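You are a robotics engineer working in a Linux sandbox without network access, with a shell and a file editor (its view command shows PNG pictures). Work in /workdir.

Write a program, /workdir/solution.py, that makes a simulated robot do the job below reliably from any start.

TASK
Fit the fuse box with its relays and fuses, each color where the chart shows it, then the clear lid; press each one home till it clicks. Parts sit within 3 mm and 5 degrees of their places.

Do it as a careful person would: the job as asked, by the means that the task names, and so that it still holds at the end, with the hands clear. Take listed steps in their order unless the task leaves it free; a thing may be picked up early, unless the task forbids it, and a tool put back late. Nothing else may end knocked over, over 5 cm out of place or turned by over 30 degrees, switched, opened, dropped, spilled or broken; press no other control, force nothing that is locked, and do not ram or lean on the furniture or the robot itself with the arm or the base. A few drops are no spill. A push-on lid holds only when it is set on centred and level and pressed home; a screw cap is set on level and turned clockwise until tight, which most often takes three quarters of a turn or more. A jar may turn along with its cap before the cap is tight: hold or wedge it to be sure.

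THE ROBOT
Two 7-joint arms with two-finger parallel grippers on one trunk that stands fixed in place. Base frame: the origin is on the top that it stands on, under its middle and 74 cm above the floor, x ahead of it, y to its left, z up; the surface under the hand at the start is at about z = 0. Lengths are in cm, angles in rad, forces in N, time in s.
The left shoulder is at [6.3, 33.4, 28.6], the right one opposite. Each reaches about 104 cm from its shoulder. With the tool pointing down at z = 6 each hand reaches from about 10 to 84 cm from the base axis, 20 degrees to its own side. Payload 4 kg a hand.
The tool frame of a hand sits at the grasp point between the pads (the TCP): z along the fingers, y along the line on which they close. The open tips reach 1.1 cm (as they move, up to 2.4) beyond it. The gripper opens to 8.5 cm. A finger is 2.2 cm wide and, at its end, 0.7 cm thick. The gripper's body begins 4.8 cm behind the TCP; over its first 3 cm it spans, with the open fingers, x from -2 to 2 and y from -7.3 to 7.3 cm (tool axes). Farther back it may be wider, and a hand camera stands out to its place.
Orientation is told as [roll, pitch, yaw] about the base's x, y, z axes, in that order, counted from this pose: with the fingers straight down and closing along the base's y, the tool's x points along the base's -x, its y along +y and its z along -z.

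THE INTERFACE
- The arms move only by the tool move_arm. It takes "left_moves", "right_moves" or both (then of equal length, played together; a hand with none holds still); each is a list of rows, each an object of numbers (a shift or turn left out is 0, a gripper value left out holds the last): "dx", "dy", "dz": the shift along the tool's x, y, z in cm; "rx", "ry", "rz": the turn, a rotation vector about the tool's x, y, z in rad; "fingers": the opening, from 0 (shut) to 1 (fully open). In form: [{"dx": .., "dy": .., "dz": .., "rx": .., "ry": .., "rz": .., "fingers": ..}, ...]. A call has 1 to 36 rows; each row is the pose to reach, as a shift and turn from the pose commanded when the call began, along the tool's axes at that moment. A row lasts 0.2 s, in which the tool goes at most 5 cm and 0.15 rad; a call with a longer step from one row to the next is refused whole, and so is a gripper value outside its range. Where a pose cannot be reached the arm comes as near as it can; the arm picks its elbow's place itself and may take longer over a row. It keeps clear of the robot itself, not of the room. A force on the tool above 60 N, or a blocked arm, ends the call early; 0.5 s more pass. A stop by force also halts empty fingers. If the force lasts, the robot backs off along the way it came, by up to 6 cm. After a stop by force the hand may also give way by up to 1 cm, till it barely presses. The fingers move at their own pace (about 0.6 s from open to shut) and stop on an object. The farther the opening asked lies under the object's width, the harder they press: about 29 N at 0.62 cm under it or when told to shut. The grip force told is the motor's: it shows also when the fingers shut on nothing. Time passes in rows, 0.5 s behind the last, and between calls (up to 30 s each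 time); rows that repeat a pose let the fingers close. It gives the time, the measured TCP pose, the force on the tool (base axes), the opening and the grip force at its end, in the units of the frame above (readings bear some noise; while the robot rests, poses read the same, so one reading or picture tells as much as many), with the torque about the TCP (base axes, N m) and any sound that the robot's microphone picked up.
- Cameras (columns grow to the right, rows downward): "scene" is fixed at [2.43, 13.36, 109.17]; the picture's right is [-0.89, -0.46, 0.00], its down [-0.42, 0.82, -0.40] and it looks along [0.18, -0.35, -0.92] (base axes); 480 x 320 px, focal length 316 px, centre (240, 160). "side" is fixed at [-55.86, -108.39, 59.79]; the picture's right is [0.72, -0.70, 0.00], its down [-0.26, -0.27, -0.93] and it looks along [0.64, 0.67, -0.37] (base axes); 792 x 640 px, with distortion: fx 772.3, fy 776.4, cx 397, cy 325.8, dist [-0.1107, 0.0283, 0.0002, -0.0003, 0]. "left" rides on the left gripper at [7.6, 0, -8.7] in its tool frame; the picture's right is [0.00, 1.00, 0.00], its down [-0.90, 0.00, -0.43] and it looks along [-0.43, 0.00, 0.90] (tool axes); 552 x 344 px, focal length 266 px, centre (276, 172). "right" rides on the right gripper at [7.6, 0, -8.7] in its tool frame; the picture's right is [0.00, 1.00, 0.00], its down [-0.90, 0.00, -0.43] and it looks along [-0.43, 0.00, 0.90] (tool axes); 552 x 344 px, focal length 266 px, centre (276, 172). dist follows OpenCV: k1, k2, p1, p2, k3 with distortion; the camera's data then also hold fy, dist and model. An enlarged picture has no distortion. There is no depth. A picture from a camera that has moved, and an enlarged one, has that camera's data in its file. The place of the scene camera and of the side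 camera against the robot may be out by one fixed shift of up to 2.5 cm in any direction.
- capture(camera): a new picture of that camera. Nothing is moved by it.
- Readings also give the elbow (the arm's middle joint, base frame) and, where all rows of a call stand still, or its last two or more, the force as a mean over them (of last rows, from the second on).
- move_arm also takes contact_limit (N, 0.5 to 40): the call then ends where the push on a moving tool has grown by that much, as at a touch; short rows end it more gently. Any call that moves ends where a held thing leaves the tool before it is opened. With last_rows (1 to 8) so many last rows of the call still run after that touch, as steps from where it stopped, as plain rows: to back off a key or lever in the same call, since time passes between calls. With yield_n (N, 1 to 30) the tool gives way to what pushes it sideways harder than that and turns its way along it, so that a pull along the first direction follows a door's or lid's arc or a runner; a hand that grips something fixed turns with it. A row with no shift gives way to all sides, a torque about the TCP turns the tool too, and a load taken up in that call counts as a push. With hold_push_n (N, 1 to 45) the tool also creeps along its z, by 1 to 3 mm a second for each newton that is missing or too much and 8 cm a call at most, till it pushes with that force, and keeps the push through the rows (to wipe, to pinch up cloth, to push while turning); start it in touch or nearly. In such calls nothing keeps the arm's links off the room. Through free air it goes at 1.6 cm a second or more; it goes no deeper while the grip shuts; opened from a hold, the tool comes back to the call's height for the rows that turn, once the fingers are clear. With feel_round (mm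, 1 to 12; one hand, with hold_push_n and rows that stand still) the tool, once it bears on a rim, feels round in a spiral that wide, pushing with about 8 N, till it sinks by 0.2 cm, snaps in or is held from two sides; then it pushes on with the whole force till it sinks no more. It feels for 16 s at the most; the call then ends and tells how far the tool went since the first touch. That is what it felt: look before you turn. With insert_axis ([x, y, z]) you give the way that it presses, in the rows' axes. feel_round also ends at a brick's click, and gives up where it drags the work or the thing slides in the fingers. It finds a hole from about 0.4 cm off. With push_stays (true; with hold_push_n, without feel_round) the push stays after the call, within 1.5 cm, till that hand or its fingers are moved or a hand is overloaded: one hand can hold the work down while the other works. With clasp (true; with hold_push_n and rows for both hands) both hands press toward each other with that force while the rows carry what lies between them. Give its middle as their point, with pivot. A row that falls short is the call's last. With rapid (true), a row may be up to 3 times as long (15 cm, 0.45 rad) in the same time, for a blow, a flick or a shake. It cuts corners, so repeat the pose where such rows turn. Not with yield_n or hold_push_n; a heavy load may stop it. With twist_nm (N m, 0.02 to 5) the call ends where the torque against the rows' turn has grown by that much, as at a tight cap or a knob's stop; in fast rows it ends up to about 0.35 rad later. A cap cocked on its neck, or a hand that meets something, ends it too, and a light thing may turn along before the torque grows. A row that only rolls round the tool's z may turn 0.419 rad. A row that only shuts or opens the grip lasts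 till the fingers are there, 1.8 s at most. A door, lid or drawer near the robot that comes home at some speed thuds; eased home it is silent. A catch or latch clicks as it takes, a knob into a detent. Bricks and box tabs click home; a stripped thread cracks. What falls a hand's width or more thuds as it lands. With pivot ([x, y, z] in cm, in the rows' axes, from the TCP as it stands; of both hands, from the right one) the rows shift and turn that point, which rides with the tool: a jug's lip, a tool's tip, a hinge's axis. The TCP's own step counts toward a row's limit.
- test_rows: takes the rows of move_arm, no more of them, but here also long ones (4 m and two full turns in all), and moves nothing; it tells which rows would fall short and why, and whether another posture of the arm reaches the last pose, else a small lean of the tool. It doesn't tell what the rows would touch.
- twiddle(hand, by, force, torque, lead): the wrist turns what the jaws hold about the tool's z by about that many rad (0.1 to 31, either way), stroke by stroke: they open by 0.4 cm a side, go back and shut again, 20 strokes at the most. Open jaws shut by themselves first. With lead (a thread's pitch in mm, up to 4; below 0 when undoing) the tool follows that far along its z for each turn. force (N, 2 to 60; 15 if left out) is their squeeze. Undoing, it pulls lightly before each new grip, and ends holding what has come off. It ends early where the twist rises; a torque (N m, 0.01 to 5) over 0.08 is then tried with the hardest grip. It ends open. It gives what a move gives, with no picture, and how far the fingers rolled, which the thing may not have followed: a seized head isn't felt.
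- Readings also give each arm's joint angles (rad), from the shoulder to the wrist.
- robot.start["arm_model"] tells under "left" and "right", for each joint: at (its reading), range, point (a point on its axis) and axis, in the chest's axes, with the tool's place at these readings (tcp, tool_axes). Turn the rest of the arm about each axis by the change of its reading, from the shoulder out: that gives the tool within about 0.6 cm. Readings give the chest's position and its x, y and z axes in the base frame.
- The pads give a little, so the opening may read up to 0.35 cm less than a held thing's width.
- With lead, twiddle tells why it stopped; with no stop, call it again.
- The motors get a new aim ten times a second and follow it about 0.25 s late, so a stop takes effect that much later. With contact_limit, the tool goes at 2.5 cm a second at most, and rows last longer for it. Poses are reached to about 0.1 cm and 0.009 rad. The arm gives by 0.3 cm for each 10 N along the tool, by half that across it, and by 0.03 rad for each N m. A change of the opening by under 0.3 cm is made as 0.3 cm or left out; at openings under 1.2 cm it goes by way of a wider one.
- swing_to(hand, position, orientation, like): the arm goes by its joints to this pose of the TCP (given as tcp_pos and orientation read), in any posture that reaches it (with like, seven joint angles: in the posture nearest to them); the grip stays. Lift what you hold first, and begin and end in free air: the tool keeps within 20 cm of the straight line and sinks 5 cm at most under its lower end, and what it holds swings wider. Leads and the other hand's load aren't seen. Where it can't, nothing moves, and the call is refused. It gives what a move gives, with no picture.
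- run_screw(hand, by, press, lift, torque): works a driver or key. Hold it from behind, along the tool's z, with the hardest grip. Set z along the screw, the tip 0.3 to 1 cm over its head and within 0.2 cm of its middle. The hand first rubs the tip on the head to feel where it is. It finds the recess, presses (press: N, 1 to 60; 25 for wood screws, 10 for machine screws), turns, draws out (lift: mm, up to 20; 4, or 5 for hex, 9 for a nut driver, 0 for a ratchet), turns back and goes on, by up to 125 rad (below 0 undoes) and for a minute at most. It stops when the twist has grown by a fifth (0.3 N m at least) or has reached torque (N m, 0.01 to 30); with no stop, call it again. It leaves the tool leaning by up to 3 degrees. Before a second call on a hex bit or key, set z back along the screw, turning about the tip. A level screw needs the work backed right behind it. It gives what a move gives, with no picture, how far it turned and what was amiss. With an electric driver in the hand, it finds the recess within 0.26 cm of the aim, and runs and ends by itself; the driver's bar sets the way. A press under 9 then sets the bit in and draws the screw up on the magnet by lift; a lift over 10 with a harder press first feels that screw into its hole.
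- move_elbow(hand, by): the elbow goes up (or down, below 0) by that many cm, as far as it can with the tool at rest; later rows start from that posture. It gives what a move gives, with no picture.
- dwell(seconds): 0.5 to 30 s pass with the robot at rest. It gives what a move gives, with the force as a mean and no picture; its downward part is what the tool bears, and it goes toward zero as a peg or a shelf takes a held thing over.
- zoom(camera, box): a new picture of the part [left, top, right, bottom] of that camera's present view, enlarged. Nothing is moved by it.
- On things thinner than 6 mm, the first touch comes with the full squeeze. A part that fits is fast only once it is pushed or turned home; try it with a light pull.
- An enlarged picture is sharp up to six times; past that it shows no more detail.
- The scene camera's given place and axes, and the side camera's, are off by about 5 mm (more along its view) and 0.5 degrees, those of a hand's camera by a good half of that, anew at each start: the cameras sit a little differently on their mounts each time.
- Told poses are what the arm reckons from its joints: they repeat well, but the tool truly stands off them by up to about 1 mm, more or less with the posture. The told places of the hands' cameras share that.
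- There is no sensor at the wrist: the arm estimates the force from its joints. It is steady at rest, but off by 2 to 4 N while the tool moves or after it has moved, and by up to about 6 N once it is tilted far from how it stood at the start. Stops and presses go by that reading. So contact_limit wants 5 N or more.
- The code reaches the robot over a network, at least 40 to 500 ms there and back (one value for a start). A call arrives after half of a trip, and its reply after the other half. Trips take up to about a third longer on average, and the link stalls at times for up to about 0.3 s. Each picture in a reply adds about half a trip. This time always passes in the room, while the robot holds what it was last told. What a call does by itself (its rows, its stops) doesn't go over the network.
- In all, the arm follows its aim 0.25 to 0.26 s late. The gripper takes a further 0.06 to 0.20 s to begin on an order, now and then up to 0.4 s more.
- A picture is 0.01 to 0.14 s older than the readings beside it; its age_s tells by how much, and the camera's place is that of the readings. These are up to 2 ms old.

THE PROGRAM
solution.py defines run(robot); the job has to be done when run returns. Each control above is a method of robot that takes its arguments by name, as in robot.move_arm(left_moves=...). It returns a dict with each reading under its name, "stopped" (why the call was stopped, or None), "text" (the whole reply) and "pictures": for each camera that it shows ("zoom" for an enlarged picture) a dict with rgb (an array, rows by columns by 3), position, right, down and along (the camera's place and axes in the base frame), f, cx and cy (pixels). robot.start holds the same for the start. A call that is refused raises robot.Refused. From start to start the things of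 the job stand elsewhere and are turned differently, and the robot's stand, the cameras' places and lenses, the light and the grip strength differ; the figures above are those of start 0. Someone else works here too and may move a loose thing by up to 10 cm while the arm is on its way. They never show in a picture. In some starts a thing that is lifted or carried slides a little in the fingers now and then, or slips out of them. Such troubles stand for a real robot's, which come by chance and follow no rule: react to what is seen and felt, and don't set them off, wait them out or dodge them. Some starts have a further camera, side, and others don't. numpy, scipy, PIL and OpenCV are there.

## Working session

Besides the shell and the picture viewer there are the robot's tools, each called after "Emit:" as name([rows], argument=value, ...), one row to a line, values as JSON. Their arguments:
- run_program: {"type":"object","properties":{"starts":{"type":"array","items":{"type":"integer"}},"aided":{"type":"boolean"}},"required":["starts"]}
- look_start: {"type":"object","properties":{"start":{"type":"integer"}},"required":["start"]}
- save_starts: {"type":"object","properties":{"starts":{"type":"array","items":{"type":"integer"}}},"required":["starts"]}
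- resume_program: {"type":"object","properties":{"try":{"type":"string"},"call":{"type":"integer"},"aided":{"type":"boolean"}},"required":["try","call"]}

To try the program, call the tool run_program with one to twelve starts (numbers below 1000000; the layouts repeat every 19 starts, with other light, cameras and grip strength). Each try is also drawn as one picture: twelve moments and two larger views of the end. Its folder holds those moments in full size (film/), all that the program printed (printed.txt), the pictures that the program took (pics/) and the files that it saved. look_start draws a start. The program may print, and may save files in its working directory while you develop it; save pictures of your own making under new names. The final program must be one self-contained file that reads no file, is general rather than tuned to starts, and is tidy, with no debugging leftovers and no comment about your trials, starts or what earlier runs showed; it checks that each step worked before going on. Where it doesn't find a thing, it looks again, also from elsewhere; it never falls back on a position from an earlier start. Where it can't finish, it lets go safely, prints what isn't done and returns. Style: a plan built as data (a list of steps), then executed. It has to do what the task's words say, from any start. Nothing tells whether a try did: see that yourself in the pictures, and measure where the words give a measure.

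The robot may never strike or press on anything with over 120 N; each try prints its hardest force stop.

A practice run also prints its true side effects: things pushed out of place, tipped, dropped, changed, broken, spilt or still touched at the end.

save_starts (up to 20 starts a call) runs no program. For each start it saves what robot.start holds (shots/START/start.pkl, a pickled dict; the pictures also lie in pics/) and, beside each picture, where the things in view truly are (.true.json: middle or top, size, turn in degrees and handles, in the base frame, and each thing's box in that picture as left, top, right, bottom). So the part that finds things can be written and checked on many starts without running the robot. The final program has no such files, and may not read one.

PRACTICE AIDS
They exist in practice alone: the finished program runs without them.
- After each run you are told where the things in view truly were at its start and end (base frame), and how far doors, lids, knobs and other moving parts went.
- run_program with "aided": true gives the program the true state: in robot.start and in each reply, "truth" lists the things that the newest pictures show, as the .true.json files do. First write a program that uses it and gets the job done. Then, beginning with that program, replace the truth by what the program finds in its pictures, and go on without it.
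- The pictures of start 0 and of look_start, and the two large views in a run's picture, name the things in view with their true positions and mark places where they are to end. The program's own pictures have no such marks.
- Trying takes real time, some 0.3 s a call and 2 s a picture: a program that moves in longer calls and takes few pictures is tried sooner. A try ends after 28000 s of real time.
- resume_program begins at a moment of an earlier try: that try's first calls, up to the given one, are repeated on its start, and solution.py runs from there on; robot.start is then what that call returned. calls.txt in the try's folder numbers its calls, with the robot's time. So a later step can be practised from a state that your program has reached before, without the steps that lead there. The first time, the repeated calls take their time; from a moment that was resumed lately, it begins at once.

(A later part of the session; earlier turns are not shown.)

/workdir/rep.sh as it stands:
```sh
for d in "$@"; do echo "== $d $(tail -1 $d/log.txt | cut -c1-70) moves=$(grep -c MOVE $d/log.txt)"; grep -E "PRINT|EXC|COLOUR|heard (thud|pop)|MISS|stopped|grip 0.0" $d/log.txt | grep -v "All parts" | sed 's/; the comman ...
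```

Emit:
run_program(starts=[69,70,71,72,73,74,75], aided=true)

```text
start 69: the program ran to its end; ended at 3085 s after 1495 calls; force stops 0; side effects: none; picture: runs/025_start69/film.png
truly, at the start (base frame, cm): green fuse middle [27.0, 2.5, 0.7], turned 175.0 degrees; pink fuse middle [31.7, 3.4, 0.7], turned -108.0 degrees; red fuse middle [27.0, 8.8, 0.7], turned 88.0 degrees; blue fuse middle [51.4, 15.4, 0.7], turned -113.0 degrees; yellow fuse middle [34.2, 14.1, 0.7], turned 12.0 degrees; blue fuse middle [21.8, 3.4, 0.7], turned -135.0 degrees; pink fuse middle [43.2, -4.6, 0.7], turned 138.0 degrees; yellow fuse middle [11.4, 7.8, 0.7], turned -152.0 degrees; red fuse middle [34.7, -1.0, 0.7], turned 176.0 degrees; green fuse middle [36.3, 30.1, 0.7], turned -59.0 degrees; gray relay middle [63.1, -3.8, 1.2], turned -57.0 degrees; orange relay middle [48.1, 30.3, 1.2], turned 17.0 degrees; white relay middle [72.3, 30.0, 1.2], turned 126.0 degrees; gray relay middle [61.0, 23.5, 1.2], turned 61.0 degrees; clear lid middle [84.8, -2.3, 2.9], turned 19.0 degrees; fuse chart middle [55.7, -25.5, 13.3], turned -177.0 degrees
truly, at the end (base frame, cm): green fuse middle [59.2, 6.2, 4.2], turned 180.0 degrees; pink fuse middle [55.6, 10.6, 4.2], turned 0.0 degrees; red fuse middle [48.4, 10.6, 4.2], turned 180.0 degrees; blue fuse middle [48.4, 6.2, 4.2], turned 0.0 degrees; yellow fuse middle [44.8, 6.2, 4.2], turned -180.0 degrees; blue fuse middle [59.2, 10.6, 4.2], turned 180.0 degrees; pink fuse middle [55.6, 6.2, 4.2], turned 180.0 degrees; yellow fuse middle [52.0, 10.6, 4.2], turned 180.0 degrees; red fuse middle [52.0, 6.2, 4.2], turned 180.0 degrees; green fuse middle [44.8, 10.6, 4.2], turned -180.0 degrees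; gray relay middle [44.8, 1.5, 4.8], turned -180.0 degrees; orange relay middle [54.4, 1.5, 4.8], turned 180.0 degrees; white relay middle [49.6, 1.5, 4.8], turned -180.0 degrees; gray relay middle [59.2, 1.5, 4.8], turned 180.0 degrees; clear lid middle [52.0, 6.0, 6.2], turned -180.0 degrees
All parts and the lid have clicked home.

start 70: the program ran to its end; ended at 2374 s after 1114 calls; force stops 0; side effects: none; picture: runs/025_start70/film.png
truly, at the start (base frame, cm): green fuse middle [46.0, -13.0, 0.7], turned -14.0 degrees; pink fuse middle [40.1, -18.9, 0.7], turned -60.0 degrees; red fuse middle [22.0, -27.9, 0.7], turned 145.0 degrees; blue fuse middle [29.0, -35.1, 0.7], turned -99.0 degrees; yellow fuse middle [29.5, -29.7, 0.7], turned -126.0 degrees; blue fuse middle [33.6, -42.0, 0.7], turned -149.0 degrees; pink fuse middle [4.3, -21.7, 0.7], turned -114.0 degrees; yellow fuse middle [38.7, -52.6, 0.7], turned 176.0 degrees; red fuse middle [10.9, -45.6, 0.7], turned 26.0 degrees; green fuse middle [41.6, -23.2, 0.7], turned 67.0 degrees; gray relay middle [9.4, 21.3, 1.2], turned -62.0 degrees; orange relay middle [39.2, 5.5, 1.2], turned -170.0 degrees; white relay middle [23.1, 35.8, 1.2], turned 140.0 degrees; gray relay middle [18.3, 6.3, 1.2], turned -3.0 degrees; clear lid middle [41.6, 20.4, 2.9], turned -4.0 degrees; fuse chart middle [60.5, -12.3, 13.3], turned -91.0 degrees
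truly, at the end (base frame, cm): green fuse middle [28.8, -0.8, 4.2], turned -90.0 degrees; pink fuse middle [28.8, -4.4, 4.2], turned 90.0 degrees; red fuse middle [28.8, -8.0, 4.2], turned 90.0 degrees; blue fuse middle [28.8, -11.6, 4.2], turned -90.0 degrees; yellow fuse middle [28.8, -15.2, 4.2], turned -90.0 degrees; blue fuse middle [24.4, -0.8, 4.2], turned -90.0 degrees; pink fuse middle [24.4, -4.4, 4.2], turned -90.0 degrees; yellow fuse middle [24.4, -8.0, 4.2], turned -90.0 degrees; red fuse middle [24.4, -11.6, 4.2], turned 90.0 degrees; green fuse middle [24.4, -15.2, 4.2], turned -90.0 degrees; gray relay middle [33.5, -15.2, 4.8], turned -90.0 degrees; orange relay middle [33.5, -5.6, 4.8], turned 90.0 degrees; white relay middle [33.5, -10.4, 4.8], turned -90.0 degrees; gray relay middle [33.5, -0.8, 4.8], turned -90.0 degrees; clear lid middle [29.0, -8.0, 6.2], turned -90.0 degrees
All parts and the lid have clicked home.

start 71: the program ran to its end; ended at 2296 s after 1136 calls; force stops 0; side effects: none; picture: runs/025_start71/film.png
truly, at the start (base frame, cm): green fuse middle [43.8, 29.5, 0.7], turned -31.0 degrees; pink fuse middle [30.1, -8.3, 0.7], turned 153.0 degrees; red fuse middle [33.6, 8.9, 0.7], turned -22.0 degrees; blue fuse middle [20.0, 28.7, 0.7], turned 62.0 degrees; yellow fuse middle [30.7, 18.6, 0.7], turned -110.0 degrees; blue fuse middle [48.1, -5.3, 0.7], turned 104.0 degrees; pink fuse middle [35.5, -9.2, 0.7], turned -25.0 degrees; yellow fuse middle [37.8, -3.5, 0.7], turned 96.0 degrees; red fuse middle [27.8, 1.4, 0.7], turned 95.0 degrees; green fuse middle [38.8, 12.0, 0.7], turned -78.0 degrees; gray relay middle [73.6, 10.9, 1.2], turned 140.0 degrees; orange relay middle [60.6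, -7.6, 1.2], turned -166.0 degrees; white relay middle [70.8, -1.5, 1.2], turned 84.0 degrees; gray relay middle [52.3, 16.6, 1.2], turned 162.0 degrees; clear lid middle [90.9, 3.5, 2.9], turned -23.0 degrees; fuse chart middle [44.1, -26.7, 13.3], turned 172.0 degrees
truly, at the end (base frame, cm): green fuse middle [59.2, 6.2, 4.2], turned 180.0 degrees; pink fuse middle [55.6, 10.6, 4.2], turned 0.0 degrees; red fuse middle [52.0, 6.2, 4.2], turned 180.0 degrees; blue fuse middle [59.2, 10.6, 4.2], turned 180.0 degrees; yellow fuse middle [52.0, 10.6, 4.2], turned -180.0 degrees; blue fuse middle [48.4, 6.2, 4.2], turned -180.0 degrees; pink fuse middle [55.6, 6.2, 4.2], turned 180.0 degrees; yellow fuse middle [44.8, 6.2, 4.2], turned 0.0 degrees; red fuse middle [48.4, 10.6, 4.2], turned 180.0 degrees; green fuse middle [44.8, 10.6, 4.2], turned -1.0 degrees; gray relay middle [44.8, 1.5, 4.8], turned 180.0 degrees; orange relay middle [54.4, 1.5, 4.8], turned 180.0 degrees; white relay middle [49.6, 1.5, 4.8], turned 0.0 degrees; gray relay middle [59.2, 1.5, 4.8], turned 0.0 degrees; clear lid middle [52.0, 6.0, 6.2], turned 180.0 degrees
All parts and the lid have clicked home.

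start 72: the program ran to its end; ended at 2998 s after 1392 calls; force stops 0; side effects: none; picture: runs/025_start72/film.png
truly, at the start (base frame, cm): green fuse middle [9.1, -4.1, 0.7], turned 177.0 degrees; pink fuse middle [42.4, 8.3, 0.7], turned 123.0 degrees; red fuse middle [9.5, -18.8, 0.7], turned 19.0 degrees; blue fuse middle [45.8, 2.8, 0.7], turned -178.0 degrees; yellow fuse middle [41.8, 20.1, 0.7], turned 154.0 degrees; blue fuse middle [32.1, -34.4, 0.7], turned -72.0 degrees; pink fuse middle [35.9, -8.7, 0.7], turned -142.0 degrees; yellow fuse middle [37.5, 2.6, 0.7], turned -32.0 degrees; red fuse middle [23.0, -10.7, 0.7], turned -30.0 degrees; green fuse middle [21.7, -3.0, 0.7], turned -153.0 degrees; gray relay middle [15.4, 37.1, 1.2], turned 41.0 degrees; orange relay middle [10.8, 13.9, 1.2], turned -66.0 degrees; white relay middle [40.3, 40.7, 1.2], turned -109.0 degrees; gray relay middle [45.3, 27.2, 1.2], turned -118.0 degrees; clear lid middle [39.0, 57.7, 2.9], turned 118.0 degrees; fuse chart middle [63.1, 6.5, 13.3], turned -100.0 degrees
truly, at the end (base frame, cm): green fuse middle [24.4, 9.8, 4.2], turned -90.0 degrees; pink fuse middle [28.8, 20.6, 4.2], turned -90.0 degrees; red fuse middle [24.4, 13.4, 4.2], turned 90.0 degrees; blue fuse middle [28.8, 13.4, 4.2], turned 90.0 degrees; yellow fuse middle [28.8, 9.8, 4.2], turned -90.0 degrees; blue fuse middle [24.4, 24.2, 4.2], turned 90.0 degrees; pink fuse middle [24.4, 20.6, 4.2], turned 90.0 degrees; yellow fuse middle [24.4, 17.0, 4.2], turned -90.0 degrees; red fuse middle [28.8, 17.0, 4.2], turned -90.0 degrees; green fuse middle [28.8, 24.2, 4.2], turned -90.0 degrees; gray relay middle [33.5, 24.2, 4.8], turned -90.0 degrees; orange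 relay middle [33.5, 19.4, 4.8], turned 90.0 degrees; white relay middle [33.5, 14.6, 4.9], turned 90.0 degrees; gray relay middle [33.5, 9.8, 4.8], turned 90.0 degrees; clear lid middle [29.0, 17.0, 6.2], turned 90.0 degrees
All parts and the lid have clicked home.

start 73: the program ran to its end; ended at 4491 s after 2138 calls; force stops 0; side effects: none; picture: runs/025_start73/film.png
truly, at the start (base frame, cm): green fuse middle [12.3, -8.4, 0.7], turned 60.0 degrees; pink fuse middle [0.8, -26.5, 0.7], turned 30.0 degrees; red fuse middle [25.7, -52.8, 0.7], turned 123.0 degrees; blue fuse middle [15.6, -31.0, 0.7], turned -5.0 degrees; yellow fuse middle [13.0, -36.6, 0.7], turned -34.0 degrees; blue fuse middle [23.9, -34.9, 0.7], turned -145.0 degrees; pink fuse middle [32.7, -25.1, 0.7], turned 82.0 degrees; yellow fuse middle [36.5, -11.5, 0.7], turned 37.0 degrees; red fuse middle [26.7, -47.4, 0.7], turned -178.0 degrees; green fuse middle [13.5, -21.7, 0.7], turned 12.0 degrees; gray relay middle [18.5, 17.1, 1.2], turned -164.0 degrees; white relay middle [3.9, 15.7, 1.2], turned 3.0 degrees; gray relay middle [12.0, -15.7, 1.2], turned -86.0 degrees; clear lid middle [40.4, 24.2, 2.9], turned 149.0 degrees; fuse chart middle [58.5, -12.3, 13.3], turned -104.0 degrees
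truly, at the end (base frame, cm): green fuse middle [23.8, -0.8, 4.2], turned 90.0 degrees; pink fuse middle [19.4, -4.4, 4.2], turned -90.0 degrees; red fuse middle [19.4, -11.6, 4.2], turned 90.0 degrees; blue fuse middle [23.8, -11.6, 4.2], turned -90.0 degrees; yellow fuse middle [19.4, -8.0, 4.2], turned 90.0 degrees; blue fuse middle [19.4, -0.8, 4.2], turned -90.0 degrees; pink fuse middle [23.8, -4.4, 4.2], turned -90.0 degrees; yellow fuse middle [23.8, -15.2, 4.2], turned -90.0 degrees; red fuse middle [23.8, -8.0, 4.2], turned 90.0 degrees; green fuse middle [19.4, -15.2, 4.2], turned -90.0 degrees; gray relay middle [28.5, -15.2, 4.8], turned -90.0 degrees; orange relay middle [28.5, -5.6, 4.8], turned 90.0 degrees; white relay middle [28.5, -10.4, 4.8], turned -90.0 degrees; gray relay middle [28.5, -0.8, 4.8], turned -90.0 degrees; clear lid middle [24.0, -8.0, 6.2], turned 90.0 degrees
All parts and the lid have clicked home.

start 74: the program ran to its end; ended at 2381 s after 1074 calls; force stops 0; side effects: none; picture: runs/025_start74/film.png
truly, at the start (base frame, cm): green fuse middle [45.1, -39.6, 0.7], turned 176.0 degrees; pink fuse middle [35.3, -16.3, 0.7], turned -137.0 degrees; red fuse middle [22.3, 17.3, 0.7], turned -29.0 degrees; blue fuse middle [36.9, -25.2, 0.7], turned -16.0 degrees; yellow fuse middle [37.4, -11.1, 0.7], turned -162.0 degrees; blue fuse middle [30.5, -25.7, 0.7], turned 125.0 degrees; pink fuse middle [15.9, -33.8, 0.7], turned 143.0 degrees; yellow fuse middle [22.3, -27.9, 0.7], turned -120.0 degrees; red fuse middle [44.5, -3.3, 0.7], turned -21.0 degrees; green fuse middle [11.7, -5.5, 0.7], turned 149.0 degrees; gray relay middle [8.6, 23.8, 1.2], turned -129.0 degrees; orange relay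 middle [19.0, -6.1, 1.2], turned 7.0 degrees; white relay middle [32.8, 49.1, 1.2], turned 134.0 degrees; gray relay middle [39.4, -1.7, 1.2], turned -50.0 degrees; clear lid middle [45.0, 27.2, 2.9], turned -122.0 degrees; fuse chart middle [62.4, -11.1, 13.3], turned -74.0 degrees
truly, at the end (base frame, cm): green fuse middle [24.4, -5.2, 4.2], turned -90.0 degrees; pink fuse middle [28.8, 5.6, 4.2], turned -91.0 degrees; red fuse middle [24.4, -1.6, 4.2], turned -90.0 degrees; blue fuse middle [24.4, 9.2, 4.2], turned -90.0 degrees; yellow fuse middle [28.8, -5.2, 4.2], turned 90.0 degrees; blue fuse middle [28.8, -1.6, 4.2], turned 90.0 degrees; pink fuse middle [24.4, 5.6, 4.2], turned -91.0 degrees; yellow fuse middle [24.4, 2.0, 4.2], turned -90.0 degrees; red fuse middle [28.8, 2.0, 4.2], turned 91.0 degrees; green fuse middle [28.8, 9.2, 4.2], turned -90.0 degrees; gray relay middle [33.5, -5.2, 4.8], turned -90.0 degrees; orange relay middle [33.5, 4.4, 4.8], turned -90.0 degrees; white relay middle [33.5, -0.4, 4.8], turned -90.0 degrees; gray relay middle [33.5, 9.3, 4.9], turned -90.0 degrees; clear lid middle [29.0, 2.0, 6.2], turned 90.0 degrees
All parts and the lid have clicked home.

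start 75: the program ran to its end; ended at 2912 s after 1488 calls; force stops 0; side effects: none; picture: runs/025_start75/film.png
truly, at the start (base frame, cm): green fuse middle [31.7, -25.6, 0.7], turned -28.0 degrees; pink fuse middle [27.4, -10.3, 0.7], turned 4.0 degrees; red fuse middle [17.2, 20.9, 0.7], turned -33.0 degrees; blue fuse middle [24.5, -33.5, 0.7], turned -100.0 degrees; yellow fuse middle [38.7, 3.9, 0.7], turned -53.0 degrees; blue fuse middle [21.8, -9.1, 0.7], turned 138.0 degrees; pink fuse middle [45.0, -2.4, 0.7], turned -96.0 degrees; yellow fuse middle [46.3, 2.9, 0.7], turned -18.0 degrees; red fuse middle [40.6, 9.2, 0.7], turned 16.0 degrees; green fuse middle [21.0, -26.2, 0.7], turned 22.0 degrees; gray relay middle [20.3, 49.1, 1.2], turned 92.0 degrees; orange relay middle [16.6, 42.9, 1.2], turned 85.0 degrees; white relay middle [20.2, 28.5, 1.2], turned -157.0 degrees; gray relay middle [27.4, 52.9, 1.2], turned -117.0 degrees; clear lid middle [36.7, 31.6, 2.9], turned -106.0 degrees; fuse chart middle [60.2, 3.3, 13.3], turned -92.0 degrees
truly, at the end (base frame, cm): green fuse middle [28.8, 14.2, 4.2], turned 90.0 degrees; pink fuse middle [24.4, 10.6, 4.2], turned -90.0 degrees; red fuse middle [28.8, 7.0, 4.2], turned 90.0 degrees; blue fuse middle [24.4, 14.2, 4.2], turned -89.0 degrees; yellow fuse middle [28.8, -0.2, 4.2], turned 90.0 degrees; blue fuse middle [28.8, 3.4, 4.2], turned 90.0 degrees; pink fuse middle [28.8, 10.6, 4.2], turned 90.0 degrees; yellow fuse middle [24.4, 7.0, 4.2], turned -90.0 degrees; red fuse middle [24.4, 3.4, 4.2], turned -90.0 degrees; green fuse middle [24.4, -0.2, 4.2], turned 89.0 degrees; gray relay middle [33.5, 14.2, 4.8], turned -90.0 degrees; orange relay middle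 [33.5, 9.4, 4.8], turned 90.0 degrees; white relay middle [33.5, 4.7, 4.8], turned 90.0 degrees; gray relay middle [33.5, -0.2, 4.8], turned -90.0 degrees; clear lid middle [29.0, 7.0, 6.2], turned -90.0 degrees
All parts and the lid have clicked home.
```

```bash
cd /workdir && ls && ls runs | tail -5 && bash rep.sh runs/025_* 2>&1 | head -120
```

```text
both.sh
both.txt
dev
e1.py
e2.py
e3.py
e4.py
e5.py
e6.py
e7.py
ed.py
ins.py
ld.py
lint.py
m.py
mk
mont.py
o1.txt
o2.txt
ov.py
ov.txt
pics
pk.py
rep.sh
runs
shots
solution.py
src
src_bak1
src_bak2
src_bak3
src_ok1
start0
t1.py
t10.py
t11.py
t12.py
t13.py
t14.py
t15.py
t16.py
t17.py
t18.py
t19.py
t2.py
t20.py
t21.py
t22.py
t23.py
t24.py
t25.py
t26.py
t27.py
t28.py
t29.py
t3.py
t30.py
t31.py
t32.py
t33.py
t34.py
t35.py
t36.py
t37.py
t4.py
t40.py
t41.py
t42.py
t43.py
t44.py
t45.py
t46.py
t47.py
t48.py
t49.py
t5.py
t50.py
t51.py
t6.py
t7.py
t8.py
t9.py
u.py
025_start71
025_start72
025_start73
025_start74
025_start75
== runs/025_start69 [1489 3085s 2644r] PRINT All parts and the lid have clicked home. moves=66
[118 263s 225r]   grip 0.0
[120 263s 226r] PRINT fit socket 1: forced drop
[180 386s 345r]   stopped stopped in row 6 (left hand): the held thing left the tool
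[180 386s 345r]   MISS left [ 0.03  0.04  0.01 -0.    0.    0.  ] [44.98 20.98 14.17] [ 0.26  0.44 -0.05  1.88  0.03  0.82  1.77] [-1.0, 1.1, -0.8] []
[180 386s 345r] PRINT fit socket 1: the left hand did not get there: stopped in row 6 (left hand): the held thing left the tool
[248 519s 468r]   heard thud
[248 519s 468r]   stopped stopped in row 6 (right hand): the held thing left the tool
[248 519s 468r]   MISS right [-0.01 -0.   -0.04 -0.    0.    0.  ] [45.16 23.95 14.22] [ 0.96  1.11 -0.02  0.53  0.02  1.5  -0.45] [1.1, -0.4, -0.5] []
[248 519s 468r] PRINT fit socket 2: the right hand did not get there: stopped in row 6 (right hand): the held thing left the tool
[322 655s 588r]   stopped stopped in row 6 (left hand): the held thing left the tool
[322 655s 588r]   MISS left [-0.01  0.08  1.43  0.    0.   -0.  ] [62.7  25.88  9.49] [-0.19  1.22 -0.05  0.74 -0.54  1.71  2.32] [0.0, 0.1, -2.3] []
[322 655s 588r] PRINT fit socket 3: the left hand did not get there: stopped in row 6 (left hand): the held thing left the tool
[383 756s 702r]   grip 0.0
[385 756s 704r] PRINT fit socket 3: forced drop
[506 1028s 998r]   heard thud
[509 1032s 1001r]   grip 0.0
[511 1032s 1003r] PRINT fit socket 4: forced drop
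[631 1295s 1240r]   grip 0.0
[633 1295s 1241r] PRINT fit socket 5: forced drop
[796 1660s 1559r]   grip 0.0
[798 1660s 1560r] PRINT fit socket 7: forced drop
[887 1819s 1679r] PRINT fit socket 8: the blue fuse is not as it was
[916 1882s 1732r]   grip 0.0
[918 1882s 1733r] PRINT fit socket 8: forced drop
[1130 2347s 2066r]   grip 0.0
[1132 2347s 2068r] PRINT fit socket 11: forced drop
[1247 2583s 2256r]   grip 0.0
[1249 2583s 2258r] PRINT fit socket 12: forced drop
[1379 2853s 2468r]   grip 0.0
[1381 2853s 2470r] PRINT fit socket 14: forced drop
[1449 2960s 2562r]   COLOUR blue -> None
== runs/025_start70 [1110 2374s 2148r] PRINT All parts and the lid have clicked home. moves=52
[126 272s 253r]   grip 0.0
[127 274s 253r] PRINT fit socket 2: the fingers did not close on the orange relay
[130 279s 258r] PRINT fit socket 2: the orange relay is not where it was
[173 395s 373r]   heard thud
[176 398s 376r]   grip 0.0
[178 398s 377r] PRINT fit socket 2: forced drop
[345 772s 740r]   grip 0.0
[347 772s 742r] PRINT fit socket 4: forced drop
[503 1102s 1079r]   grip 0.0
[505 1102s 1080r] PRINT fit socket 6: forced drop
[615 1293s 1281r]   grip 0.0
[617 1293s 1282r] PRINT fit socket 7: forced drop
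[654 1334s 1334r] PRINT fit socket 7: the red fuse is not as it was
[967 2086s 1898r]   grip 0.0
[969 2086s 1899r] PRINT fit socket 13: forced drop
== runs/025_start71 [1134 2296s 2015r] PRINT All parts and the lid have clicked home. moves=49
[85 158s 137r]   grip 0.0
[86 160s 138r] PRINT fit socket 1: the fingers did not close on the gray relay
[89 165s 142r] PRINT fit socket 1: the gray relay is not where it was
[128 241s 217r]   heard thud
[131 245s 220r]   grip 0.0
[133 245s 221r] PRINT fit socket 1: forced drop
[291 580s 539r]   grip 0.0
[293 580s 540r] PRINT fit socket 3: forced drop
[452 914s 893r]   stopped stopped in row 5 (right hand): the held thing left the tool
[452 914s 893r]   MISS right [-0.    0.04  1.39 -0.   -0.   -0.  ] [21.01 12.12 11.64] [ 0.84  0.7  -0.65  1.67  0.5   0.94 -2.2 ] [0.6, 0.4, -0.4] []
[452 914s 893r] PRINT fit socket 5: the right hand did not get there: stopped in row 5 (right hand): the held thing left the tool
[561 1154s 1104r]   stopped stopped in row 2 (left hand): the held thing left the tool
[561 1154s 1104r]   MISS left [-0.02  0.04  0.02  0.   -0.    0.  ] [57.39  4.34 12.81] [ 0.5   0.81 -0.02  1.21  0.02  1.12  1.05] [-0.5, 0.5, -1.8] []
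[561 1154s 1104r] PRINT fit socket 6: the left hand did not get there: stopped in row 2 (left hand): the held thing left the tool
[773 1554s 1466r]   grip 0.0
[775 1554s 1467r] PRINT fit socket 9: forced drop
[827 1634s 1541r] PRINT fit socket 9: the yellow fuse is not as it was
[924 1846s 1693r]   heard thud
[924 1846s 1693r]   stopped stopped (left hand): the held thing left the tool
[924 1846s 1693r]   MISS left [-19.47 -12.     4.28   0.24  -0.75  -0.2 ] [33.73  3.   13.71] [ 0.88  0.5  -0.08  1.83  0.23  0.91 -1.37] [-0.3, -0.6, -1.5] []
[925 1851s 1697r] PRINT fit socket 11: the left hand did not get there: stopped (left hand): the held thing left the tool
== runs/025_start72 [1392 2998s 2485r] PRINT All parts and the lid have clicked home. moves=61
[126 252s 224r]   grip 0.0
[128 252s 225r] PRINT fit socket 1: forced drop
[251 522s 481r]   heard thud
[254 526s 484r]   grip 0.0
[256 526s 485r] PRINT fit socket 2: forced drop
[371 776s 711r]   grip 0.0
[373 776s 713r] PRINT fit socket 3: forced drop
[522 1114s 1039r]   grip 0.0
[524 1114s 1040r] PRINT fit socket 5: forced drop
[562 1159s 1085r] PRINT fit socket 5: the green fuse is not as it was
[731 1548s 1397r]   grip 0.0
[733 1548s 1398r] PRINT fit socket 8: forced drop
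[883 1865s 1643r]   grip 0.0
[885 1865s 1644r] PRINT fit socket 10: forced drop
[980 2056s 1785r]   heard thud
[983 2059s 1787r]   grip 0.0
[985 2059s 1788r] PRINT fit socket 11: forced drop
[1019 2106s 1824r] PRINT fit socket 11: the pink fuse is not to be made out
[1035 2149s 1854r] PRINT fit socket 11: the pink fuse is not to be made out
[1064 2231s 1913r] PRINT fit socket 11: the pink fuse is not to be made out
[1226 2663s 2232r]   grip 0.0
[1228 2663s 2233r] PRINT fit socket 13: forced drop
[1265 2706s 2277r]   COLOUR red -> None
== runs/025_start73 [2135 4491s 3530r] PRINT All parts and the lid have clicked home. moves=59
[156 337s 312r]   grip 0.0
[158 337s 313r] PRINT fit socket 2: forced drop
[226 462s 458r]   COLOUR white -> gray
[235 480s 477r]   COLOUR gray -> white
[235 480s 477r]   COLOUR gray -> white
[242 500s 493r]   COLOUR white -> gray
[242 500s 493r] PRINT fit socket 3: the gray relay is not as it was
[297 596s 567r] PRINT fit socket 3: the gray relay is not where it was
[375 742s 708r]   COLOUR gray -> None
[375 742s 708r]   COLOUR gray -> None
[375 742s 708r]   COLOUR gray -> None
[375 742s 708r] PRINT fit socket 3: the gray relay is not to be made out
[604 1201s 1118r]   COLOUR gray -> None
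[604 1201s 1118r]   COLOUR gray -> None
[604 1201s 1118r]   COLOUR gray -> None
[604 1201s 1118r] PRINT fit socket 3: the gray relay is not to be made out
[717 1438s 1306r]   COLOUR gray -> None
[717 1438s 1306r]   COLOUR gray -> None
[717 1438s 1307r]   COLOUR gray -> None
[717 1438s 1307r] PRINT fit socket 3: the gray relay is not to be made out
[813 1622s 1454r]   COLOUR gray -> None
[813 1622s 1454r]   COLOUR gray -> None
[813 1622s 1454r]   COLOUR gray -> None
[813 1622s 1454r] PRINT fit socket 3: the gray relay is not to be made out
[921 1850s 1615r] PRINT fit socket 3: the gray relay is not where it was
```

```bash
cd /workdir && cat mk && cat dev/r6.py && wc -l src/*.py
```

```text
#!/bin/bash
cd /workdir; python3 - "$@" <<'P'
import sys,glob
parts=[open(f).read().strip('\n') for f in sorted(glob.glob('src/*.py'))+sys.argv[1:]]
open('solution.py','w').write('\n\n\n'.join(parts)+'\n')
P
python3 -c "import ast;ast.parse(open('/workdir/solution.py').read())"
LEFT=[3]; DR=[None]
@hook(Worker,'set_in')
def _(old,self,socket,goal):
    place,rig=self.place,self.rig; hand,thing,grasp,_=place.load
    if DR[0] is None: DR[0]=np.random.default_rng(int(abs(place.box[0,3])*1e5))
    rng=DR[0]
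    if socket.kind is not LID or not LEFT[0]: return old()
    LEFT[0]-=1; T=rig.tool(hand); amp=(.1,12,4)[LEFT[0]]
    for _ in range(30):
        t=shift(*rng.uniform(-amp,amp,2),-rng.choice([0,3,6]))@T@turn('z',rng.uniform(-1,1)*amp*.05)
        j,ok=rig.arms[hand].follow(t,rig.joints(hand))
        if ok[0] and place.space(hand).clearance(j)[0]>.1: break
    else: return old()
    rig.glide(hand,[t]); rig.grip(hand,grasp.width+1); rig.call('dwell',seconds=.6); rig.glide(hand,[T]); rig.grip(hand,0); place.photo(hand); place.photo('scene')
    c=[x for x in getattr(rig,'truth',[]) if 'lid' in x['name']]
    log('DROP',thing,t[:3,3],'->',[(carry(np.linalg.inv(place.box),x['centre']).round(1).tolist(),x['tilt']) for x in c])
    raise Trouble('forced drop')
   116 src/a_head.py
   251 src/b_arm.py
   242 src/c_see.py
   339 src/c_tparts.py
   133 src/d_rig.py
   279 src/e_place.py
   295 src/f_survey.py
   202 src/g_plan.py
   149 src/h_work.py
   173 src/i_job.py
  2179 total
```

```bash
cd /workdir && grep -n "PRINT\|COLOUR\|DROP\|SURVEY\|survey" runs/025_start73/log.txt | cut -c1-260 | head -70
```

```text
46:[158 337s 313r] DROP orange relay [27.38 -6.51 12.65] -> [([-1.6, 3.8, 5.8], 0)]
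47:[158 337s 313r] PRINT fit socket 2: forced drop
67:[226 462s 458r]   COLOUR white -> gray
69:[235 480s 477r]   COLOUR gray -> white
70:[235 480s 477r]   COLOUR gray -> white
73:[242 500s 493r]   COLOUR white -> gray
74:[242 500s 493r] PRINT fit socket 3: the gray relay is not as it was
79:[297 596s 567r] PRINT fit socket 3: the gray relay is not where it was
85:[375 742s 708r]   COLOUR gray -> None
86:[375 742s 708r]   COLOUR gray -> None
87:[375 742s 708r]   COLOUR gray -> None
88:[375 742s 708r] PRINT fit socket 3: the gray relay is not to be made out
101:[604 1201s 1118r]   COLOUR gray -> None
102:[604 1201s 1118r]   COLOUR gray -> None
103:[604 1201s 1118r]   COLOUR gray -> None
104:[604 1201s 1118r] PRINT fit socket 3: the gray relay is not to be made out
111:[717 1438s 1306r]   COLOUR gray -> None
112:[717 1438s 1306r]   COLOUR gray -> None
113:[717 1438s 1307r]   COLOUR gray -> None
114:[717 1438s 1307r] PRINT fit socket 3: the gray relay is not to be made out
121:[813 1622s 1454r]   COLOUR gray -> None
122:[813 1622s 1454r]   COLOUR gray -> None
123:[813 1622s 1454r]   COLOUR gray -> None
124:[813 1622s 1454r] PRINT fit socket 3: the gray relay is not to be made out
129:[921 1850s 1615r] PRINT fit socket 3: the gray relay is not where it was
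133:[1029 2068s 1766r]   COLOUR gray -> white
169:[1121 2303s 1920r] DROP gray relay [ 30.58 -17.9   14.16] -> [([20.2, 10.2, 1.2], 90), ([-7.1, 4.8, 4.8], 0)]
170:[1121 2303s 1920r] PRINT fit socket 4: forced drop
210:[1241 2563s 2117r] DROP green fuse [24.89 -0.47 11.32] -> [([-7.4, 1.3, 5.5], 0), ([13.8, -10.2, 0.7], 90)]
211:[1241 2563s 2117r] PRINT fit socket 5: forced drop
262:[1379 2841s 2344r] DROP red fuse [23.52 -6.08 15.8 ] -> [([44.9, 1.9, 0.7], 90), ([9.1, 0.6, 4.9], 90)]
263:[1379 2841s 2344r] PRINT fit socket 7: forced drop
303:[1512 3119s 2569r] DROP blue fuse [ 26.64 -12.55  11.36] -> [([6.8, -1.2, 4.7], 90), ([27.0, 0.1, 0.7], 90)]
304:[1512 3119s 2569r] PRINT fit socket 8: forced drop
315:[1564 3186s 2629r] PRINT fit socket 8: the blue fuse is not as it was
395:[1772 3719s 3014r] PRINT fit socket 12: the yellow fuse is not to be made out
414:[1838 3885s 3119r] DROP yellow fuse [21.55 -6.82 11.35] -> [([-1.1, -2.2, 5.5], 0), ([7.3, 0.1, 4.2], 1)]
415:[1838 3885s 3119r] PRINT fit socket 12: forced drop
426:[1882 3954s 3176r] PRINT fit socket 12: the right hand did not get there: stopped (right hand): the held thing left the tool; the commanded pose is now the measured one
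449:[1958 4102s 3281r] DROP red fuse [ 17.6  -14.03  15.84] -> [([22.3, -11.1, 0.7], 90), ([0.1, 0.1, 4.2], 0)]
450:[1958 4102s 3281r] PRINT fit socket 13: forced drop
510:[2135 4491s 3530r] PRINT All parts and the lid have clicked home.
```

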